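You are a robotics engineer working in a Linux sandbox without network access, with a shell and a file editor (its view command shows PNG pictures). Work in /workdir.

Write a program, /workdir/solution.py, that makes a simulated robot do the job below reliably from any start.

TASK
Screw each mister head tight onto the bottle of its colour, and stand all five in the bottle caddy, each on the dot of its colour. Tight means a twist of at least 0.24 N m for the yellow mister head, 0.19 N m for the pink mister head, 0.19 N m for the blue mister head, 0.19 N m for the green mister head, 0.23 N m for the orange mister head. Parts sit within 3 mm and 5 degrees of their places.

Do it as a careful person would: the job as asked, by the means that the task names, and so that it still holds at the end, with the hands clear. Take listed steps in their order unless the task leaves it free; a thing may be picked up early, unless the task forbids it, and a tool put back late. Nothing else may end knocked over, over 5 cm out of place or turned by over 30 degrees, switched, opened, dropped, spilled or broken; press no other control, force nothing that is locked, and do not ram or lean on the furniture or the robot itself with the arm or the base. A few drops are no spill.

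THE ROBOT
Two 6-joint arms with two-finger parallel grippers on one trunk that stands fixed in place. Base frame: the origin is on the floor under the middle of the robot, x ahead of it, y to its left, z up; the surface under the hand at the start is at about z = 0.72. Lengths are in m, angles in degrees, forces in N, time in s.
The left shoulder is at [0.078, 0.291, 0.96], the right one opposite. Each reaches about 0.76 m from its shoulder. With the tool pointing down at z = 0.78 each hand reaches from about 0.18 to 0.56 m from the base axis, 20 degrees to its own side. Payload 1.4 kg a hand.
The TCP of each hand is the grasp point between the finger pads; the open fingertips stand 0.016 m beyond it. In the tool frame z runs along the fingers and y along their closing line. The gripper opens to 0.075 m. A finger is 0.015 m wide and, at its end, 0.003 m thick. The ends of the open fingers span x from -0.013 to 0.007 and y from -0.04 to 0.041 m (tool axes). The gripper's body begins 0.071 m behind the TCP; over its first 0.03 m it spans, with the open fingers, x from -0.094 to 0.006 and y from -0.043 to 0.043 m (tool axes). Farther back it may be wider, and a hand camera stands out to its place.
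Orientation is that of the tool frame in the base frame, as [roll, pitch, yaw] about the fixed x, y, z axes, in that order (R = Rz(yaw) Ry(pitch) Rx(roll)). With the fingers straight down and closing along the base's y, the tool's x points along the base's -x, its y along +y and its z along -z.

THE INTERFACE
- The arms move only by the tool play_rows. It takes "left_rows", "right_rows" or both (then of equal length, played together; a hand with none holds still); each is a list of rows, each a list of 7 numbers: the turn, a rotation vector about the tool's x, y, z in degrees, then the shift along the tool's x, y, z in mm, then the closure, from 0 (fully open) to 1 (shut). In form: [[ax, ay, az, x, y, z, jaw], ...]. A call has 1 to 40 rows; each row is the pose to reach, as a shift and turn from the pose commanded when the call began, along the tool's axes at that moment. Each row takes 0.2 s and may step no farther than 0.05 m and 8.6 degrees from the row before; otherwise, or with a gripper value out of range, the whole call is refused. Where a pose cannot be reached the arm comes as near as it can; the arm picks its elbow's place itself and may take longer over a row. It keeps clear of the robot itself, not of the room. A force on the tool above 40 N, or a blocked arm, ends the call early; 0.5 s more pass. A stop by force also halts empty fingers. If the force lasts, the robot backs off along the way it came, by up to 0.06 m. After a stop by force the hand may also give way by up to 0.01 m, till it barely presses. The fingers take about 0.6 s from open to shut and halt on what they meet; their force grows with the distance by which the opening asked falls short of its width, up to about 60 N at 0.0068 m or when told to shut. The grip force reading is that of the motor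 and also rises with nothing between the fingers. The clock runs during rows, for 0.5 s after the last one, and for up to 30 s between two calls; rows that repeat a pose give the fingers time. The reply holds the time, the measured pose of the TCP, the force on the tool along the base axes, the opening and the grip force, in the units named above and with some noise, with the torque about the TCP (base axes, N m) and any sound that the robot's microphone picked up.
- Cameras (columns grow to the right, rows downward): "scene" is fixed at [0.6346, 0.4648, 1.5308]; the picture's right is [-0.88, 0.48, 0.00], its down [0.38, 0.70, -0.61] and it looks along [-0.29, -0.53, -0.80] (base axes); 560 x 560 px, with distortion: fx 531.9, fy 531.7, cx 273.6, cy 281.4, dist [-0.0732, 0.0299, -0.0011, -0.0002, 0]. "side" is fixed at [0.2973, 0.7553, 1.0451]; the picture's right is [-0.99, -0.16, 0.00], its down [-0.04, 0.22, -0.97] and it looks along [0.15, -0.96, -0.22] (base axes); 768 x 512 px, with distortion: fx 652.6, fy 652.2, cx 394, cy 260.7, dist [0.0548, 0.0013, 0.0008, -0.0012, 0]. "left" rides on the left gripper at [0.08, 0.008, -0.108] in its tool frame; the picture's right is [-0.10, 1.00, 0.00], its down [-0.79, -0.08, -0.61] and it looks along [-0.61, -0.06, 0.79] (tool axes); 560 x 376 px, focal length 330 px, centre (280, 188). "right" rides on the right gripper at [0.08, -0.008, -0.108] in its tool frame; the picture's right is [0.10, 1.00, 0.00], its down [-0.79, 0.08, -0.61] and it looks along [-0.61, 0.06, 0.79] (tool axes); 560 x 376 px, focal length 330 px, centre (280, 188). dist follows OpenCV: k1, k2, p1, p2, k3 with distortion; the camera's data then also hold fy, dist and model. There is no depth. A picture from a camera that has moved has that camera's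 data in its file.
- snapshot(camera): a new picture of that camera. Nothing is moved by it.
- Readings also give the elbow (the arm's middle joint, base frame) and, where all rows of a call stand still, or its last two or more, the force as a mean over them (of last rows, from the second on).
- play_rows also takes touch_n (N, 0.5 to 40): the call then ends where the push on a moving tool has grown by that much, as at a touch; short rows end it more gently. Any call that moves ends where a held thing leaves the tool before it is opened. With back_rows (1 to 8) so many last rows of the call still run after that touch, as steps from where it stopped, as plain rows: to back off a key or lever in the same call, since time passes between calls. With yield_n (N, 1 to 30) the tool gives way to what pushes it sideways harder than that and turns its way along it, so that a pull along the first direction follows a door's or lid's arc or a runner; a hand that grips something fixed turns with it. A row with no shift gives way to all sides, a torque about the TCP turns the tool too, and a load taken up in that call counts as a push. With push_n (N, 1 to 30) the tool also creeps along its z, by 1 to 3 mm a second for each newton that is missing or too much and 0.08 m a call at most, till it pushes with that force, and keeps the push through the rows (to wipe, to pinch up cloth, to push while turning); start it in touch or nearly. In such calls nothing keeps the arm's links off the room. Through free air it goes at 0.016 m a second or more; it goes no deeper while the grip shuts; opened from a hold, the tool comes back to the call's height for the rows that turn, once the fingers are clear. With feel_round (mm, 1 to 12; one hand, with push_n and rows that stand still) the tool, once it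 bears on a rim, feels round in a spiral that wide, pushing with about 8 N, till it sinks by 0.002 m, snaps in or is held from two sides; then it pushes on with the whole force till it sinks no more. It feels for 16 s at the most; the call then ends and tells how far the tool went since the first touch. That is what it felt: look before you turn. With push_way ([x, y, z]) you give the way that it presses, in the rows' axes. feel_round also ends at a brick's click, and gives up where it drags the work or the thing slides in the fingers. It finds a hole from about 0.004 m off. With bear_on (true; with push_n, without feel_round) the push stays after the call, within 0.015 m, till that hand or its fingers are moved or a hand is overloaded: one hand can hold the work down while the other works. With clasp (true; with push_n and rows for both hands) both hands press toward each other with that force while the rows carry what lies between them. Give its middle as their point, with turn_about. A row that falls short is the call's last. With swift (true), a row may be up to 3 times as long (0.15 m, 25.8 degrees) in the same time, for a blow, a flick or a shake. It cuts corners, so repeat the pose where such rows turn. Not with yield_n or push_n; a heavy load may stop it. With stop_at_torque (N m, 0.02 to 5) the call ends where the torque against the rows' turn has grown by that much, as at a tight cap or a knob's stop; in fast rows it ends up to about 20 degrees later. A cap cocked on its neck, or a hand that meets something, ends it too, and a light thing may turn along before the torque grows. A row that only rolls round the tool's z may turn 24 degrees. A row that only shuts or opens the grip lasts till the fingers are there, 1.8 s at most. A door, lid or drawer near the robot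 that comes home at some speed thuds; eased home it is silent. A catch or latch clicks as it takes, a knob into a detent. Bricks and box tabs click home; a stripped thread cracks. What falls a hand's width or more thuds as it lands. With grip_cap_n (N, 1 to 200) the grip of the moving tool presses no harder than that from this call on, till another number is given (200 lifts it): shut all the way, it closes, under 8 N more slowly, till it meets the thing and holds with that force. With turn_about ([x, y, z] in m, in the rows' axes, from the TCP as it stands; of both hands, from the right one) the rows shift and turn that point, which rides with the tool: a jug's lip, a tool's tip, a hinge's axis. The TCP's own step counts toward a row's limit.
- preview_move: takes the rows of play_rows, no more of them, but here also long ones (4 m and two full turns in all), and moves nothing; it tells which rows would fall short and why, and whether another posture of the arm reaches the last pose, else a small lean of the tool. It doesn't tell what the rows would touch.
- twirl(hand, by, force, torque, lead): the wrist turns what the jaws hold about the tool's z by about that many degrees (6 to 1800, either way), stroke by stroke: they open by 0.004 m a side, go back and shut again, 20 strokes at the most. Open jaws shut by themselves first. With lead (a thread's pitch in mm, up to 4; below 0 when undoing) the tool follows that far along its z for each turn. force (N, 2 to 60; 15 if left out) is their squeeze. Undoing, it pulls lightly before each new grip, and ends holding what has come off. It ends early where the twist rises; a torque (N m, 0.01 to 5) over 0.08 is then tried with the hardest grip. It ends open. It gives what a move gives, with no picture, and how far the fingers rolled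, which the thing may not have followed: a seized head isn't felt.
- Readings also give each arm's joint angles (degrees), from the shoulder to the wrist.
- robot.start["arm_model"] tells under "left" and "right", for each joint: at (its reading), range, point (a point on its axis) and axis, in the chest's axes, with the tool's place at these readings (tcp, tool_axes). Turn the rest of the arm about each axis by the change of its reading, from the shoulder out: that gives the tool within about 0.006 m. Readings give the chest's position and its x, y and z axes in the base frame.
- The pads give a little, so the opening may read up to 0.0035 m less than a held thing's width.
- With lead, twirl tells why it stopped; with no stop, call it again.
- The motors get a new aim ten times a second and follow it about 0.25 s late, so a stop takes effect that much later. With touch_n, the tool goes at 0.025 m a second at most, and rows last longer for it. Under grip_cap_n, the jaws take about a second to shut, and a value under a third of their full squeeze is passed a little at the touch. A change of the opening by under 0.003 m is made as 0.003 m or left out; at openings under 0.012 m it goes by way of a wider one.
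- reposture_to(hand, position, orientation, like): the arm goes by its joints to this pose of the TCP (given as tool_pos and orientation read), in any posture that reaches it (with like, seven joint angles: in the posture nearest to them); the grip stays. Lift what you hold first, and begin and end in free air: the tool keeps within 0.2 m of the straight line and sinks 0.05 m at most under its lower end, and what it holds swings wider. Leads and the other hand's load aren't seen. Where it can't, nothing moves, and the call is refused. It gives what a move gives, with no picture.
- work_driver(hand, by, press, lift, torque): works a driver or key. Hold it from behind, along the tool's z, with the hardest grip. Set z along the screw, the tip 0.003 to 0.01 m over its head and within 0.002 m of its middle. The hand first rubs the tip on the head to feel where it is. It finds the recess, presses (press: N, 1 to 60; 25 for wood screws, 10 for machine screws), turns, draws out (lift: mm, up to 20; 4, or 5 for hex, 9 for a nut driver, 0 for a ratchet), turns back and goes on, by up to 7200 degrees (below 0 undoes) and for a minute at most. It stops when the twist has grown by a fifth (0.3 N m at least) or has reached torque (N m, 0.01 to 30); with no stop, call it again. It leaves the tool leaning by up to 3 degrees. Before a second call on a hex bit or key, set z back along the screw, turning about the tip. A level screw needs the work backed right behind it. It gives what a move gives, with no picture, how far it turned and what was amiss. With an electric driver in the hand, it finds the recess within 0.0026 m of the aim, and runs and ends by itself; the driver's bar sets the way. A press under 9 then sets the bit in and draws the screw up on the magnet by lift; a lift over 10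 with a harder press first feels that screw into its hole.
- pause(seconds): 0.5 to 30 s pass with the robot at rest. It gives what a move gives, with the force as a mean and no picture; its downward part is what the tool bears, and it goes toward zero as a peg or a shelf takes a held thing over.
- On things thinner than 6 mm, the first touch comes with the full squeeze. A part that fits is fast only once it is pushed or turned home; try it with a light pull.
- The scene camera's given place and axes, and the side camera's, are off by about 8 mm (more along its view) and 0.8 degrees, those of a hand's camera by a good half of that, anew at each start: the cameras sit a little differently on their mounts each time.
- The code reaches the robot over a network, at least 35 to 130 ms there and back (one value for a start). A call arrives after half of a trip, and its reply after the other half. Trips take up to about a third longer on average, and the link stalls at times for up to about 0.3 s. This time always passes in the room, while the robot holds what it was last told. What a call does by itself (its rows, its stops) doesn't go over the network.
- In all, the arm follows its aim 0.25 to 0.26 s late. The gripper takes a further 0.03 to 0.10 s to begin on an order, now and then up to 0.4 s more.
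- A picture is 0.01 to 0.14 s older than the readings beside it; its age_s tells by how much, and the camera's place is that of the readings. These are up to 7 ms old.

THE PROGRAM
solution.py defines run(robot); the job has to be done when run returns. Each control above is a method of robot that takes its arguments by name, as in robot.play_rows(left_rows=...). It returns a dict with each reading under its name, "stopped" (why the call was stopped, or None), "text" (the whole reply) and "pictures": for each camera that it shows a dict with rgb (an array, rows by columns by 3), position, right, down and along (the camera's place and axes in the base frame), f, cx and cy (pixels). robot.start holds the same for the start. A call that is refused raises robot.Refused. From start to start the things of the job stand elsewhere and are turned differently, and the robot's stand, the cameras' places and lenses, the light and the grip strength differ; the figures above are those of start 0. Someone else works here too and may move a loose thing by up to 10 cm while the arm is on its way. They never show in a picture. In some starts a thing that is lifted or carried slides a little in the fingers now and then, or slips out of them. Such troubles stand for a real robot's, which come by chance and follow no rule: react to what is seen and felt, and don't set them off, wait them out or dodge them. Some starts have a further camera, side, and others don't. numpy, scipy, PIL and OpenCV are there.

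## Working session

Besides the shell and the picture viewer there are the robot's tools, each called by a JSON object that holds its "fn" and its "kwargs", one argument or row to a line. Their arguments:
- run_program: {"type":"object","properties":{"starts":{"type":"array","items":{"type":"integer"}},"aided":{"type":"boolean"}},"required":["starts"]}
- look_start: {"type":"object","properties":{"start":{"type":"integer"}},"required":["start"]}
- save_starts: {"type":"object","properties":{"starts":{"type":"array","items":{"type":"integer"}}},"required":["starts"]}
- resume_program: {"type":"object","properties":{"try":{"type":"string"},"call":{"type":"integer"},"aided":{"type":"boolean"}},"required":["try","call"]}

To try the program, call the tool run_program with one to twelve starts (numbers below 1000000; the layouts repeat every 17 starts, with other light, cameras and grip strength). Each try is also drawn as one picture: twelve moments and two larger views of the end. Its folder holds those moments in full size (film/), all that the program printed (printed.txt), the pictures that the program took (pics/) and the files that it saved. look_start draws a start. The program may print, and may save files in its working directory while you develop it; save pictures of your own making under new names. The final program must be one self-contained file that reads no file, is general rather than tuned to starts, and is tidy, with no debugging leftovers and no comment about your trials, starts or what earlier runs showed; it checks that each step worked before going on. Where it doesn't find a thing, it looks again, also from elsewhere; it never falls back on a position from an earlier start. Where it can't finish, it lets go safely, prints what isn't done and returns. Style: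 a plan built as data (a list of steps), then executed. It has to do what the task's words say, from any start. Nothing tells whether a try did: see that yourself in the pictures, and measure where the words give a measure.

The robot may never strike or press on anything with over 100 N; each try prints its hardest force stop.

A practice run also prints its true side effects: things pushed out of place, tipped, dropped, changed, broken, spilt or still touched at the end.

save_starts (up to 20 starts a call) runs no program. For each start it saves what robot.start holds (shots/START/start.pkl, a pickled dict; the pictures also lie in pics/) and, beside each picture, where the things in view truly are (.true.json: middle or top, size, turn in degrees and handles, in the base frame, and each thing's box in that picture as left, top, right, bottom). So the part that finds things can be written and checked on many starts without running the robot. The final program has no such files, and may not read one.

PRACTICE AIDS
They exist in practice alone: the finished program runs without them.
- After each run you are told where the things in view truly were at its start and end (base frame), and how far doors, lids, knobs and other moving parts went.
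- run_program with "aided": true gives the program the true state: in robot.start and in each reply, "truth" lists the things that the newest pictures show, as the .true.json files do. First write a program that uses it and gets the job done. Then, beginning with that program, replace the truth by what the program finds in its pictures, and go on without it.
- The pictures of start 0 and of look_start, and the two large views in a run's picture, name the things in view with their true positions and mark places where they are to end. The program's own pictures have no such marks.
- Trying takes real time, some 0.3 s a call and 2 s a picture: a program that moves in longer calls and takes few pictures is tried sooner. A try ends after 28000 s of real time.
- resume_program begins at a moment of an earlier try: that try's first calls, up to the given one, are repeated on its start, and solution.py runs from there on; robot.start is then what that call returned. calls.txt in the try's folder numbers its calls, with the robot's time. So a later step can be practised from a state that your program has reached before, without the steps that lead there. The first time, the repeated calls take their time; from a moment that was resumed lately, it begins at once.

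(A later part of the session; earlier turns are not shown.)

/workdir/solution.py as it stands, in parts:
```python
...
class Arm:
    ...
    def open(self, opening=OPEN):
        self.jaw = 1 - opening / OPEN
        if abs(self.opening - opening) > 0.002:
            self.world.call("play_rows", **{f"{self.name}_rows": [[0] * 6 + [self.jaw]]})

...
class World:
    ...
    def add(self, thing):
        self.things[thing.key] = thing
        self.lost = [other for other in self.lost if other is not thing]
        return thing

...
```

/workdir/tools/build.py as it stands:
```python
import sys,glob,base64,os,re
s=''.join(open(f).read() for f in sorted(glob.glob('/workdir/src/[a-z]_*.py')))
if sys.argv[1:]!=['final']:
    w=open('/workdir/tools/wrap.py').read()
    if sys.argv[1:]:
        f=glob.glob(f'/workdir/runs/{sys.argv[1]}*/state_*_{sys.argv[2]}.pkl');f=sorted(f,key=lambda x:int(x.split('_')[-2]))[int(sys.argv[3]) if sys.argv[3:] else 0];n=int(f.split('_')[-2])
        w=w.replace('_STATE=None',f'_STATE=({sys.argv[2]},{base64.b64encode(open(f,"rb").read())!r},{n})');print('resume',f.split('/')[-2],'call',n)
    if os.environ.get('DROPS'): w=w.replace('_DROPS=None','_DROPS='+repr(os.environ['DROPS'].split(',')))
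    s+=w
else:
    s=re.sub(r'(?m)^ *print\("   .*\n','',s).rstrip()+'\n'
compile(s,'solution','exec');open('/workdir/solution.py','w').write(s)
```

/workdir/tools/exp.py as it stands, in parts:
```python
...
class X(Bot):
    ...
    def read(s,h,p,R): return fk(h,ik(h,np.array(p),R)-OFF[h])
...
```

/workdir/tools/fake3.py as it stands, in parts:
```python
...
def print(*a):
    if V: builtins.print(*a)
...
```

```bash
cd /workdir; cat src/c_vision.py
```

```text
# ---------------------------------------------------------------- seeing

# Hue, its tolerance and the least saturation of each colour in a white-balanced picture.
HUES = {"yellow": (52, 10, 0.42), "pink": (329, 22, 0.22), "blue": (217, 22, 0.38), "green": (117, 35, 0.34),
        "orange": (18, 9, 0.45)}
WORK_AREA = np.array([[0.18, -0.4], [0.76, 0.42]])
CALIBRATION_SLACK = np.array([0.7, 0.7, 0.7, 3, 3, 3,                 # joint offsets,
                              0.004, 0.003, 0.005, 0.4, 0.4, 0.4,     # the camera's mount,
                              0.012, 0.004, 0.004, 0.5, 0.5, 0.1])    # the shoulder's seat
PLAY_SLACK = np.array([0.12, 0.12, 0.12, 0.15, 0.28, 0.15])           # of the joints, from picture to picture
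MATCHED = 0.5      # the least score of a thing's colours,
OUTLINED = 0.45    # and the least share of its outline, for it to count as seen

# Each point of the thing should appear on the line through its pixel that is square to its normal;
# `sought` is how many points of its outline were looked for.
Sighting = namedtuple("Sighting", "view thing points pixels normals spread sought")


def ramp(value, zero, one):
    return np.clip((value - zero) / (one - zero), 0, 1)


def white_point(pictures):
    pixels = np.concatenate([rgb[::3, ::3].reshape(-1, 3) for rgb in pictures]).astype(np.float32)
    pixels = pixels[pixels.max(1) < 250]
    darkest = pixels.min(1)
    return np.median(pixels[darkest >= np.percentile(darkest, 93)], 0)


class View:
    """One picture of a hand camera, with the state of the arms when it was taken."""

    def __init__(self, arm, picture, other_arm):
        self.arm, self.rgb, self.focal = arm, picture["rgb"], picture["f"]
        self.size = np.array(self.rgb.shape[1::-1])
        self.middle = np.array([picture["cx"], picture["cy"]]) - 0.5
        self.joints = solve_joints(arm.side, camera_pose(picture) @ inv(arm.given_mount))
        self.play, self.opening = np.zeros(6), arm.opening
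        self.other_balls = other_arm.balls(other_arm.joints(), loaded=False)
        self.update()

    def update(self):
        self.tool = self.arm.pose(self.joints + self.arm.offsets + self.play)
        self.camera = self.tool @ self.arm.mount
        self.to_camera, self.eye = inv(self.camera), self.camera[:3, 3]

    def image(self):
        return cv2.GaussianBlur(self.rgb.astype(np.float32), (0, 0), 0.7) / self.arm.white

    def maps(self):
        """Rates each pixel for each colour."""
        hue, saturation, value = cv2.split(cv2.cvtColor(self.image, cv2.COLOR_RGB2HSV))
        hue -= 13 * (value - 0.6)    # shade makes the warm colours redder
        maps = {colour: ramp(abs(wrap(hue - middle)), 1.3 * width, 0.7 * width)
                * ramp(saturation, least - 0.12, least + 0.12) * ramp(value, 0.12, 0.25)
                for colour, (middle, width, least) in HUES.items()}
        return {**maps, "white": ramp(saturation, 0.4, 0.15) * ramp(value, 0.3, 0.5),
                "grey": ramp(saturation, 0.5, 0.25) * ramp(value, 0.7, 0.55)}

    def project(self, points):
        local = apply(self.to_camera, points)
        return local[:, :2] / np.maximum(local[:, 2:], 0.01) * self.focal + self.middle

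    def rays(self, pixels):
        rays = np.c_[(pixels - self.middle) / self.focal, np.ones(len(pixels))] @ self.camera[:3, :3].T
        return rays / norm(rays, axis=1, keepdims=True)

    def on_plane(self, pixel, z):
        ray = self.rays(np.array([pixel]))[0]
        return self.eye + ray * (z - self.eye[2]) / min(ray[2], -0.05)

    def shows(self, part, pose):
        x, y, z = apply(self.to_camera @ pose, part.centre[None])[0]
        return z > 0.03 and (np.abs([x, y]) - 1.5 * part.radius < z * self.size / 2 / self.focal).all()

    def fingers(self):
        return [(FINGER, self.tool @ np.diag([1, side, 1, 1]) @ shift(y=self.opening / 2)) for side in (1, -1)]

    def paint(self, canvas, part, pose, value, corner=(0, 0)):
        pixels = np.clip(self.project(apply(pose, part.points)) - corner, -4000, 4000)
        cv2.fillConvexPoly(canvas, cv2.convexHull((pixels * 8).round().astype(np.int32)), value, shift=3)

    def open_to(self, position, others=()):
        """The pixels where neither the robot nor the other things stand in front of that position."""
        mask, distance = np.ones(self.size[::-1], np.float32), norm(position - self.eye)
        parts = [(part, thing.pose) for thing in others for part in thing.shape.parts if not part.hollow]
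        nearer = [(part, pose) for part, pose in parts
                  if self.shows(part, pose) and norm(apply(pose, part.centre[None]) - self.eye) < distance
                  and apply(pose, part.points)[:, 2].max() > position[2] - 0.01]
        for part, pose in self.fingers() + nearer:
            self.paint(mask, part, pose, 0)
        centres, radii = self.other_balls[:, :3], self.other_balls[:, 3]
        for (x, y, z), radius in zip(apply(self.to_camera, centres), radii):
            if 0.03 < z and math.hypot(x, y, z) < distance:
                pixel = np.array([x, y]) / z * self.focal + self.middle
                cv2.circle(mask, pixel.round().astype(int).tolist(), int(1.1 * radius / z * self.focal), 0, -1)
        return mask

    def unexplained(self, colour, things):
        """The pixels where none of the things shows that colour."""
        mask = np.ones(self.size[::-1], np.float32)
        for thing in things:
            for part in thing.shape.parts:
                if part.colour == colour and self.shows(part, thing.pose):
                    self.paint(mask, part, thing.pose, 0)
        return cv2.erode(mask, np.ones((9, 9)))

    def open_for(self, thing, things):
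        """The pixels where the other things leave this one in view; anything may cover the caddy's dots."""
        position = thing.pose[:3, 3] - [0, 0, thing.kind == "caddy"]
        return self.open_to(position, [other for other in things if other is not thing])


def camera_pose(picture):
    axes = np.array([picture["right"], picture["down"], picture["along"]]).T
    return make_pose(picture["position"], Rotation.from_matrix(axes))


def cut(image, corner, size):
    """A window of the image, zero where it overhangs."""
    move = np.float32([[1, 0, -corner[0]], [0, 1, -corner[1]]])
    return cv2.warpAffine(image, move, tuple(size.tolist()), flags=cv2.INTER_NEAREST)


def match(view, shape, pose, hue, mask, reach, grain=1, known=False):
    """Slides a drawing of the shape over the picture, by up to `reach` pixels in steps of `grain`.

    Returns the best score (0 to 1), the middle of the coloured parts and the pixel where it fits;
    the score is None where too little of them would be in view. A thing that is known to be about
    there may be told by its white silhouette when its colour is seen edge-on.
    """
    coloured = [part for part in shape.parts if part.colour == hue]
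    point = np.mean([part.centre for part in coloured], 0)
    pixel = view.project(apply(pose, point[None]))[0]
    if not any(view.shows(part, pose) for part in coloured):
        return None, point, pixel
    drawn = np.vstack([part.points for part in shape.parts if part.colour in (hue, "white")])
    pixels = np.clip(view.project(apply(pose, drawn)), -100, view.size + 100)
    corner = pixels.min(0).astype(int) - 8
    size = pixels.max(0).astype(int) + 9 - corner
    drawing, eye_height = np.zeros(size[::-1], np.uint8), (inv(pose) @ view.camera)[2, 3]
    for part in sorted(shape.parts, key=lambda part: -abs(part.centre[2] - eye_height)):
        if part.colour in (hue, "white", None):
            view.paint(drawing, part, pose, {hue: 1, "white": 2, None: 0}[part.colour], corner)
    window, steps = cv2.dilate((drawing > 0).astype(np.uint8), np.ones((15, 15))), reach // grain
    visible, colour, white = (cut(image, corner - steps * grain, size + 2 * steps * grain)[::grain, ::grain]
                              for image in (mask, view.maps[hue], view.maps["white"]))

    def overlap(image, stencil):
        return grain**2 * cv2.matchTemplate(image * visible, np.float32(stencil[::grain, ::grain]), cv2.TM_CCORR)

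    expected, enough = overlap(1, drawing == 1), max(40, 0.4 * (drawing == 1).sum())
    score = 2 * overlap(colour, drawing == 1) / (expected + overlap(colour, window) + 1)
    score *= 0.3 + 0.7 * (overlap(white, drawing == 2) + 1) / (overlap(1, drawing == 2) + 1)
    score[expected < enough] = 0
    if known and (drawing == 1).sum() < 0.08 * (drawing == 2).sum():
        inside, around = (overlap(white, stencil) / (overlap(1, stencil) + 1)
                          for stencil in (drawing == 2, (window > 0) & (drawing == 0)))
        score = np.maximum(score, (inside - around) * (overlap(1, drawing == 2) > 0.5 * (drawing == 2).sum()))
    row, column = np.unravel_index(score.argmax(), score.shape)
    if score[row, column] < MATCHED and expected[steps, steps] < 1.5 * enough:
        return None, point, pixel
    return float(score[row, column]), point, pixel + grain * np.array([column - steps, row - steps])


def upright_height(thing):
    return TABLE + (COLLAR_IN_STAND if thing.kind == "head" else 0)


def candidates(view, thing, near=None):
    """Upright poses, with their scores, in which the thing would explain a patch of its colour."""
    patches = (view.maps[thing.colour] > 0.5).astype(np.uint8)
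    _, _, stats, middles = cv2.connectedComponentsWithStats(cv2.dilate(patches, np.ones((3, 3))))
    anchor = next(part for part in thing.shape.parts if part.colour == thing.colour).centre[2]
    z, found = upright_height(thing), []
    for index in 1 + np.argsort(-stats[1:, cv2.CC_STAT_AREA])[:8]:
        seed = view.on_plane(middles[index], z + anchor)
        scale = view.focal / norm(seed - view.eye)
        inside = (WORK_AREA[0] < seed[:2]).all() and (seed[:2] < WORK_AREA[1]).all()
        if not inside or not 8e-5 < stats[index, cv2.CC_STAT_AREA] / scale**2 < 3e-3:
            continue
        reach = int(0.03 * scale) + 4
        white = cut(view.maps["white"], middles[index] - reach, np.full(2, 2 * reach)).mean()
        if white < 0.12 or near is not None and norm(seed[:2] - near) > 0.18:
            continue
        mask, xy = view.open_to(seed), seed[:2]
        yaws = [0] if thing.kind == "bottle" else range(0, 360, 24)
        for grain in (1 + reach // 18, 1 + reach // 40):
            tries = [(match(view, thing.shape, standing(xy, yaw, z), thing.colour, mask, reach, grain), yaw)
                     for yaw in yaws]
            (score, point, pixel), yaw = max(tries, key=lambda entry: entry[0][0] or 0)
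            if (score or 0) < 0.4:
                break
            xy = view.on_plane(pixel, z + point[2])[:2] - apply(turn(Z, yaw), point[None])[0, :2]
            yaws, reach = [0] if thing.kind == "bottle" else yaw + np.arange(-8, 9, 8), 6
        else:
            found.append((score, standing(xy, yaw, z)))
    return found


def best_candidate(views, thing, near=None):
    found = [candidate for view in views for candidate in candidates(view, thing, near)]
    return max(found, key=lambda candidate: candidate[0], default=(0, None))


def caddy_candidate(view):
    """The best fit of the caddy's grid to the coloured dots: score, pose and the cell of each colour."""
    grain, hues = 0.004, list(TIGHT)
    xs, ys = (np.arange(low, high, grain) for low, high in WORK_AREA.T)
    ground = np.stack(np.broadcast_arrays(xs[:, None], ys, TABLE + CADDY_FLOOR), -1)
    pixels = view.project(ground.reshape(-1, 3)).reshape(len(xs), len(ys), 2).astype(np.float32)
    radius = np.hypot(*np.mgrid[-8:9, -8:9]) * grain
    disc, ring = radius < 0.021, (radius > 0.025) & (radius < 0.033)
    kernel = np.float32(disc / disc.sum() - ring / ring.sum())
    dots = np.array([cv2.filter2D(cv2.remap(view.maps[hue], pixels, None, cv2.INTER_LINEAR), -1, kernel)
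                     for hue in hues])
    dots = np.pad(np.sqrt(np.maximum(dots, 0)), ((0, 0), (20, 20), (20, 20)))
    best = (-1, None, None)
    for yaw in range(-180, 0, 3):
        offsets = (np.array(CELLS) @ turn(Z, yaw)[:2, :2].T / grain).round().astype(int) + 20
        layers = np.array([dots[:, i:i + len(xs), j:j + len(ys)] for i, j in offsets])
        score = layers.max(0).mean(0)
        i, j = np.unravel_index(score.argmax(), score.shape)
        cells = {hue: CELLS[k] for hue, k in zip(hues, layers[:, :, i, j].argmax(0))}
        if score[i, j] > best[0] and len(set(cells.values())) == len(hues):
            best = (score[i, j], standing((xs[i], ys[j]), yaw), cells)
    return best


def colour_sightings(view, things, fitted, reach):
    """Where the coloured parts of the fitted things appear, within reach pixels of where they are expected."""
    sightings = []
    for thing in fitted:
        mask = view.open_for(thing, things)
        for hue in thing.hues:
            score, point, pixel = match(view, thing.shape, thing.pose, hue, mask, reach, 1 + reach // 20, known=True)
            if (score or 0) > MATCHED:
                sightings.append(Sighting(view, thing, np.array([point] * 2), np.array([pixel] * 2), np.eye(2), 2, 0))
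    return sightings


def part_outline(view, part, pose):
    """Points every few pixels round the part's silhouette: on the part, in the picture, and the normals."""
    world = apply(pose, part.points)
    pixels, depth = view.project(world), apply(view.to_camera, world)[:, 2]
    a = cv2.convexHull(pixels.astype(np.float32), returnPoints=False).ravel()
    b = np.roll(a, -1)
    sides = pixels[b] - pixels[a]
    lengths = norm(sides, axis=1)
    ends = np.cumsum(lengths)
    along = np.arange(2, ends[-1] if depth.min() > 0.02 else 0, 4)
    i = np.searchsorted(ends, along)
    a, b, t = a[i], b[i], (along - ends[i]) / lengths[i] + 1
    t = (t * depth[a] / (t * depth[a] + (1 - t) * depth[b]))[:, None]
    points = part.points[a] * (1 - t) + part.points[b] * t
    spots, normals = view.project(apply(pose, points)), sides[i, ::-1] * [1, -1] / lengths[i, None]
    normals *= np.sign(((spots - pixels.mean(0)) * normals).sum(1))[:, None]
    usable = ((spots > 4) & (spots < view.size - 5)).all(1) & ~(part.hollow & (points[:, 2] < part.centre[2]))
    return np.c_[points, spots, normals][usable]


def find_edges(view, colour, pixels, normals, reach):
    """How far along each normal the colour really ends, and whether a clear edge was found."""
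    offsets = np.arange(-reach - 4, reach + 4.01, 0.5)
    probes = (pixels[:, None] + normals[:, None] * offsets[:, None]).astype(np.float32)
    profile, rgb = (cv2.remap(image, probes, None, cv2.INTER_LINEAR, borderMode=cv2.BORDER_REPLICATE)
                    for image in (view.maps[colour], view.image))
    drop = cv2.filter2D(profile, -1, np.float32([[0.2] * 5 + [0] * 3 + [-0.2] * 5]))
    contrast = norm(np.roll(rgb, -2, 1) - np.roll(rgb, 2, 1), axis=2)
    rows = np.arange(len(pixels))
    k = (drop * (1 - 0.25 * abs(offsets) / reach) * (abs(offsets) <= reach)).argmax(1)
    clear = drop[rows, k] > 0.45
    nearby = np.clip(k[:, None] + np.arange(-3, 4), 3, len(offsets) - 4)
    k = nearby[rows, contrast[rows[:, None], nearby].argmax(1)]
    before, peak, after = (contrast[rows, k + d] for d in (-1, 0, 1))
    fraction = 0.25 * (before - after) / np.minimum(before - 2 * peak + after, -1e-6)
    return offsets[k] + fraction, clear & (peak >= before) & (peak >= after)


def edge_sightings(view, things, fitted, reach):
    """Where the visible outlines of the fitted things appear; all things may hide them."""
    entries = [(part, thing.pose, thing) for thing in things for part in thing.shape.parts
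               if view.shows(part, thing.pose)] + [(part, pose, None) for part, pose in view.fingers()]
    outlines = {k: part_outline(view, part, pose) for k, (part, pose, thing) in enumerate(entries)
                if thing in fitted and part.colour}
    if not sum(map(len, outlines.values())):
        return []
    own = np.concatenate([np.full(len(outline), k) for k, outline in outlines.items()])
    points, pixels, normals = np.split(np.vstack(list(outlines.values())), [3, 5], axis=1)
    distance = np.concatenate([norm(apply(entries[k][1], outline[:, :3]) - view.eye, axis=1)
                               for k, outline in outlines.items()])
    rays = view.rays(np.vstack([pixels + side * normals for side in (-1.5, 1, 3)]))
    depths = [part.depth((inv(pose) @ view.camera)[:3, 3], rays @ pose[:3, :3]) for part, pose, _ in entries]
    towards = view.other_balls[:, :3] - view.eye
    ahead = rays @ towards.T
    hit = (ahead > 0) & ((towards**2).sum(1) - ahead**2 < view.other_balls[:, 3] ** 2)
    depths = np.array(depths + [np.where(hit, ahead, 9.0).min(1)])
    first, depth = depths.argmin(0).reshape(3, -1), depths.min(0).reshape(3, -1)
    colours = np.array([part.colour or "" for part, _, _ in entries] + [""])
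    owners = np.array([id(thing) for _, _, thing in entries] + [0])
    hollow = np.array([part.hollow for part, _, _ in entries])
    usable = np.where(hollow[own], (owners[first[0]] == owners[own]) | (depth[0] > distance), first[0] == own)
    usable &= ((colours[first[1:]] != colours[own]) & (depth[1:] > distance - 0.004)).all(0)
    sought = Counter(owners[own[usable]])
    for colour in np.unique(colours[own[usable]]):
        chosen = np.nonzero(usable & (colours[own] == colour))[0]
        offset, usable[chosen] = find_edges(view, colour, pixels[chosen], normals[chosen], reach)
        pixels[chosen] += normals[chosen] * offset[:, None]
    groups = [(thing, usable & (owners[own] == id(thing))) for thing in fitted]
    return [Sighting(view, thing, points[group], pixels[group], normals[group], 1.5, sought[id(thing)])
            for thing, group in groups if group.sum() >= 8]


def camera_slopes(view):
    """The camera's step for a unit change of each number of its arm's calibration."""
    tools = view.arm.pose(view.joints + view.arm.offsets + view.play + 0.01 * np.eye(6))
    by_joints = step_between(view.camera, tools @ view.arm.mount).T / 0.01
    by_seat = np.eye(6)
    by_seat[:3, 3:] = np.radians(np.cross(np.eye(3), view.eye - view.arm.shoulder[:3, 3])).T
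    return np.c_[by_joints, np.kron(np.eye(2), view.tool[:3, :3]), by_seat]


def sighted(sightings):
    """The things in the sightings, and the caddy if one of them stands in that."""
    return list(dict.fromkeys(thing for sighting in sightings
                              for thing in (sighting.thing, sighting.thing.support) if thing))


def adjust(sightings, believed, tolerance, calibrate):
    """One robust least-squares step on the things' poses, the views' play and, if asked, the calibration."""
    views = list(dict.fromkeys(sighting.view for sighting in sightings))
    things = sighted(sightings)
    arms = list(dict.fromkeys(view.arm for view in views)) if calibrate else []
    priors = ([(view, view.play, PLAY_SLACK) for view in views]
              + [(thing, step_between(believed[thing], thing.pose), thing.slack) for thing in things]
              + [(arm, arm.calibration, CALIBRATION_SLACK) for arm in arms])
    if not priors:
        return
    owners, values, slacks = zip(*priors)
    ends = np.cumsum([len(slack) for slack in slacks])
    span = {owner: slice(end - len(slack), end) for owner, slack, end in zip(owners, slacks, ends)}
    scale = np.concatenate(slacks)
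    normal, gradient = np.eye(len(scale)), np.concatenate(values) / scale
    slopes, terms = {view: camera_slopes(view) for view in views}, []
    for view, thing, points, pixels, normals, spread, _ in sightings:
        world = apply(thing.pose, points)
        local = apply(view.to_camera, world)
        error = ((view.project(world) - pixels) * normals).sum(1)
        pull = np.c_[normals, -(normals * local[:, :2]).sum(1) / local[:, 2]] * view.focal / local[:, 2:]
        pull = pull @ view.camera[:3, :3].T
        by_camera = -np.c_[pull, np.radians(np.cross(world - view.eye, pull))] @ slopes[view]
        rows = np.zeros((len(error), len(scale)))
        rows[:, span[thing]] = np.c_[pull, np.radians(np.cross(world - thing.pose[:3, 3], pull))]
        rows[:, span[view]] = by_camera[:, :6]
        if calibrate:
            rows[:, span[view.arm]] = by_camera
        terms.append((rows * scale, error, spread))
    for thing in filter(lambda thing: thing.support, things):    # it keeps its place in the caddy, counted in mm
        lever, rows = thing.support.pose[:3, :3] @ thing.berth[:3, 3], np.zeros((2, len(scale)))
        rows[:, span[thing]] = np.eye(2, 6)
        rows[:, span[thing.support]] = -np.c_[np.eye(2, 3), np.radians(np.cross(lever, np.eye(2, 3)))]
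        terms.append((1000 * rows * scale, 1000 * (thing.xy - thing.support.xy - lever[:2]), 0.4))
    for rows, error, spread in terms:
        weight = 1 / (1 + (error / tolerance) ** 2) / spread**2
        normal += rows.T @ (rows * weight[:, None])
        gradient += rows.T @ (error * weight)
    step = -np.linalg.solve(normal, gradient) * scale
    for arm in arms:
        arm.calibrate(arm.calibration + step[span[arm]])
    for thing in things:
        thing.pose = moved(thing.pose, step[span[thing]])
    for view in views:
        view.play = view.play + step[span[view]]


def refine(views, things, reaches, hiding=(), calibrate=False):
    """Fits the things to the views, by colour first and then by outline.

    Returns how many points of each thing's outline were found in their places, and how many were sought.
    """
    believed, present = {thing: thing.pose for thing in things}, [*things, *hiding]

    def settle(sightings, tolerances):
        for tolerance in tolerances:
            adjust(sightings, believed, tolerance, calibrate)
            for view in views:
                view.update()

    for reach in reaches:
        sightings = [sighting for view in views for sighting in colour_sightings(view, present, things, reach)]
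        settle(sightings, (reach, reach / 3, 3))
    fitted = sighted(sightings)
    for reach in (7, 5, 3, 3):
        sightings = [sighting for view in views for sighting in edge_sightings(view, present, fitted, reach)]
        settle(sightings, (reach / 2, reach / 3))
    found, sought = Counter(), Counter()
    for view, thing, points, pixels, normals, _, count in sightings:
        sought[thing] += count
        found[thing] += (abs(((view.project(apply(thing.pose, points)) - pixels) * normals).sum(1)) < 1.2).sum()
    return found, sought


def fit(views, things, reaches, hiding=(), calibrate=False, least_edges=20):
    """Moves the things that are seen well to where the views show them, and returns those."""
    believed = {thing: thing.pose for thing in things}
    found, sought = refine(views, things, reaches, hiding, calibrate)
    seen = {thing for thing in found if found[thing] >= max(least_edges, OUTLINED * sought[thing])}
    seen |= {support for support, count in Counter(thing.support for thing in seen).items() if support and count > 1}
    for thing in sorted(set(things) - seen, key=lambda thing: bool(thing.support)):
        thing.pose = thing.support.pose @ thing.berth if thing.support else believed[thing]
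    return seen


def colour_spots(views, colour, near, others):
    """Up to three places where the views agree on a patch of the colour that none of the other things explains."""
    axes = [np.arange(low, high, 0.008) for low, high in (WORK_AREA - [[0.04, 0], [0.04, 0]]).T]
    points = np.stack(np.meshgrid(*axes, TABLE + np.arange(0.015, 0.11, 0.015)), -1).reshape(-1, 3)
    votes = -2 * norm(points[:, :2] - near[:2], axis=1)
    for view in views:
        patches = cv2.GaussianBlur(view.maps[colour] * view.unexplained(colour, others), (0, 0), 11)
        vote = (ramp(patches, 0, 0.2) - 0.3) * view.open_to(view.eye + [0, 0, 1])
        pixels = view.project(points).round().astype(int)
        inside = ((pixels >= 0) & (pixels < view.size)).all(1)
        votes[inside] += vote[pixels[inside, 1], pixels[inside, 0]]
    spots = []
    while len(spots) < 3 and votes.max() > 0:
        spots.append(points[votes.argmax()])
        votes[norm(points[:, :2] - spots[-1][:2], axis=1) < 0.06] = 0
    return spots


def likely_poses(views, masks, thing, spot):
    """Distinct poses near the spot that put the thing's coloured parts onto their colour, the best first."""
    dice, parts = np.random.default_rng(0), [part for part in thing.shape.parts if part.colour == thing.colour]
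    probes = np.vstack([0.2 * part.centre + 0.8 * part.points[np.linspace(0, len(part.points) - 1, 6, dtype=int)]
                        for part in parts])
    middle = probes.mean(0)
    ratings = [cv2.GaussianBlur(view.maps[thing.colour] * mask + 0.3 * (1 - mask), (0, 0), 3)
               for view, mask in zip(views, masks)]

    def agreement(poses):
        points, total = apply(poses, probes - middle).reshape(-1, 3), 0
        for view, rating in zip(views, ratings):
            x, y = np.clip(view.project(points), 0, view.size - 1).astype(int).T
            total += rating[y, x]
        return np.sqrt(total.reshape(*poses.shape[:-2], len(parts), -1).mean(-1)).mean(-1)

    poses = shift(*spot) @ scatter(dice, 700, 0, 400)
    for count, reach, degrees in [(120, 0.018, 0), *((30, 0.006 * s, 15 * s) for s in np.geomspace(1, 0.3, 6))]:
        tries = poses[:, None] @ np.vstack([[np.eye(4)], scatter(dice, count, reach, degrees)])
        poses = tries[np.arange(len(poses)), agreement(tries).argmax(1)]
    poses = poses[np.argsort(-agreement(poses))] @ shift(*-middle)
    axes = poses[:, :3, [Z] if thing.kind == "bottle" else [X, Z]]
    alike = np.einsum("aik,bik->abk", axes, axes).min(-1) > 0.92
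    return poses[~np.triu(alike, 1).any(0)]


def recognise(views, thing, spot, others):
    """The pose, however it lies, that best explains the views of this spot, and the share of its outline found."""
    masks = [view.open_to(spot, others) * view.unexplained(thing.colour, others) for view in views]
    middle = np.mean([part.centre for part in thing.shape.parts if part.colour == thing.colour], 0)

    def rate(pose, reach):
        """Moves the pose to where the views' best matches cross."""
        point, scores, normal, pull = apply(pose, middle[None])[0], [], 0.01 * np.eye(3), np.zeros(3)
        for view, mask in zip(views, masks):
            score, _, pixel = match(view, thing.shape, pose, thing.colour, mask, reach, 1 + reach // 8)
            scores.append(0.35 if score is None else score)
            ray = view.rays(pixel[None])[0]
            across = (score or 0) ** 2 * (np.eye(3) - np.outer(ray, ray))
            normal, pull = normal + across, pull + across @ (view.eye - point)
        pose = shift(*np.linalg.solve(normal, pull)) @ pose
        sunk = max(0, TABLE - 0.008 - min(apply(pose, part.points)[:, 2].min() for part in thing.shape.parts))
        return np.mean(scores) - 10 * sunk, pose

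    def best(poses, reach, count):
        return [pose for _, pose in sorted((rate(pose, reach) for pose in poses), key=lambda r: -r[0])[:count]]

    upright = standing(spot, np.arange(0, 360, 15), upright_height(thing)) @ shift(*-middle[:2])
    results = []
    for pose in best([*best(upright, 40, 4), *likely_poses(views, masks, thing, spot)[:100]], 9, 25):
        trial = Thing(thing.kind, thing.colour, thing.shape, pose, FALLEN)
        for _ in range(3):
            found, sought = refine(views, [trial], (6,), hiding=others)
        results.append((found[trial] / (sought[trial] + 20), trial.pose))
        if results[-1][0] > 1.3 * OUTLINED:
            break
    return max(results, key=lambda result: result[0])
```

```bash
cd /workdir; python tools/build.py final; awk 'length>120' solution.py | wc -l; grep -n "print(" solution.py; python -m pyflakes solution.py 2>&1 | head; python - <<'E'
import ast,re
s=open('/workdir/solution.py').read();t=ast.parse(s)
names=set()
for n in ast.walk(t):
    if isinstance(n,(ast.FunctionDef,ast.ClassDef)): names.add(n.name)
    if isinstance(n,ast.Name) and isinstance(n.ctx,ast.Store): names.add(n.id)
    if isinstance(n,ast.arg): names.add(n.arg)
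    if isinstance(n,ast.Attribute) and isinstance(n.ctx,ast.Store): names.add(n.attr)
print([n for n in names if len(re.findall(r'\b'+n+r'\b',s))<2])
print([ast.unparse(n.test) for n in ast.walk(t) if isinstance(n,ast.While)])
E
cat tools/fake3.py | head -20; cat tools/sum.py | head -40
```

```text
0
1859:            print(f"{action.__name__.replace('_', ' ')}: {trouble}")
1885:        print(f"Not done: {task}.")
python3.13: No module named pyflakes
['run', '__str__']
['len(spots) < 3 and votes.max() > 0', 'len(tried) < 4 and abs(evidence) < 0.3 and world.left.watch(mister.pose[:3, 3] + [0, 0, 0.03], tried, passing=[tool, shift(z=-TRIAL_LIFT) @ tool])', 'index < len(plan) and troubles[survey] < ATTEMPTS']
exec(open('/workdir/tools/dev.py').read())
import builtins,traceback
V='-v' in sys.argv
def print(*a):
    if V: builtins.print(*a)
class Fake:
    class Refused(Exception): pass
    def __init__(s,k):
        s.start=pickle.load(open(f'/workdir/shots/{k}/start.pkl','rb'));s.r=dict(s.start);s.n=0;s.rows=0;s.truth={};s.tw=0;s.wd={}
        for f in glob.glob(f'/workdir/shots/{k}/pics/*.true.json'): s.truth.update({t['name']:t for t in json.load(open(f))['things']})
    def play_rows(s,**k):
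        s.r=dict(s.r);s.n+=1;s.r['stopped']=None
        for h in('left','right'):
            if h+'_rows' in k:
                rows=np.array(k[h+'_rows'],float);assert len(rows)<=40;s.rows+=len(rows)
                Rs=Rotation.from_rotvec(np.vstack([[0,0,0],rows[:,:3]]),degrees=True);d=(Rs[:-1].inv()*Rs[1:]).as_rotvec(degrees=True)
                assert norm(d,axis=1).max()<8.6,d
                assert norm(np.diff(np.vstack([[0,0,0],rows[:,3:6]]),axis=0),axis=1).max()<50
                w=rows[-1];R=Rotation.from_euler('xyz',s.r[h+'_orientation'],degrees=True)
                s.r[h+'_tool_pos']=list(np.array(s.r[h+'_tool_pos'])+R.apply(w[3:6])/1000);s.r[h+'_orientation']=list((R*Rotation.from_rotvec(np.radians(w[:3]))).as_euler('xyz',degrees=True))
# sum.py RUN : short summary of each try
import sys,glob,re,collections
import numpy as np
for d in sorted(glob.glob(f'/workdir/runs/{sys.argv[1]}*')):
    L=open(d+'/out.txt').read().split('\n');print('=====',d.split('/')[-1],L[-2])
    step='';n=0;un=collections.Counter()
    for l in L[:-2]:
        o=None
        if '##' in l: step=' '.join(l.split()[2:5]);continue
        if re.match(r'\d+ [a-zA-Z]',l) and 'survey 12' not in l and 'survey err' not in l or 'sound' in l or 'heard' in l or 'Error' in l or ('stopped' in l and 'torque grew' not in l): o=l[:130]
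        for s in l.split('|'):
            m=re.search(r'(\S+) UNSEEN',s)
            if m: un[m[1]]+=1
            m=re.search(r'(\S+) d\[([^\]]*)\]',s)
            if m and np.linalg.norm([float(x) for x in re.findall(r'-?\d+\.?\d*',m[2])])>(6 if '*' in m[1] else 11): o=(o or l.split()[0])+' JUMP '+' '.join(s.split())[:130]
        if o:
            n+=1
            if n<=int(sys.argv[2] if sys.argv[2:] else 6): print(f'[{step}]',o)
    print('  strokes',*[round(float(l.split()[2])) for l in L if ' stroke ' in l],'off',*[round(1000*float(l.split()[3]),1) for l in L if 'off dot' in l],'lift',*['/'.join(f'{float(x):.1f}' for x in l.split()[3:5]) for l in L if 'lift check' in l],dict(un) or '',f'+{n}')
```

```bash
cd /workdir; cp solution.py out/final_v24.py; timeout 500 python tools/fake3.py 0 5 2>&1 | tail -5; cmp solution.py out/final_v24.py
```

```text
     bL0/0:0.0 hR30/-25:0.3 mR*0/0:0.0 mL0/0:0.0 
     bL0/0:0.0 hR0/0:0.1 mR*0/0:0.0 mR*0/0:0.6 
     bL0/0:0.0 hR30/-25:0.6 mR*0/0:0.0 mR*0/0:0.1 
     bL0/0:0.0 hR0/0:0.1 mR*0/0:0.0 mL0/0:0.0 
     bL0/0:0.0 hR20/-25:0.2 mR*0/0:0.0 mR*0/0:0.0 [hover m1 c9]
```

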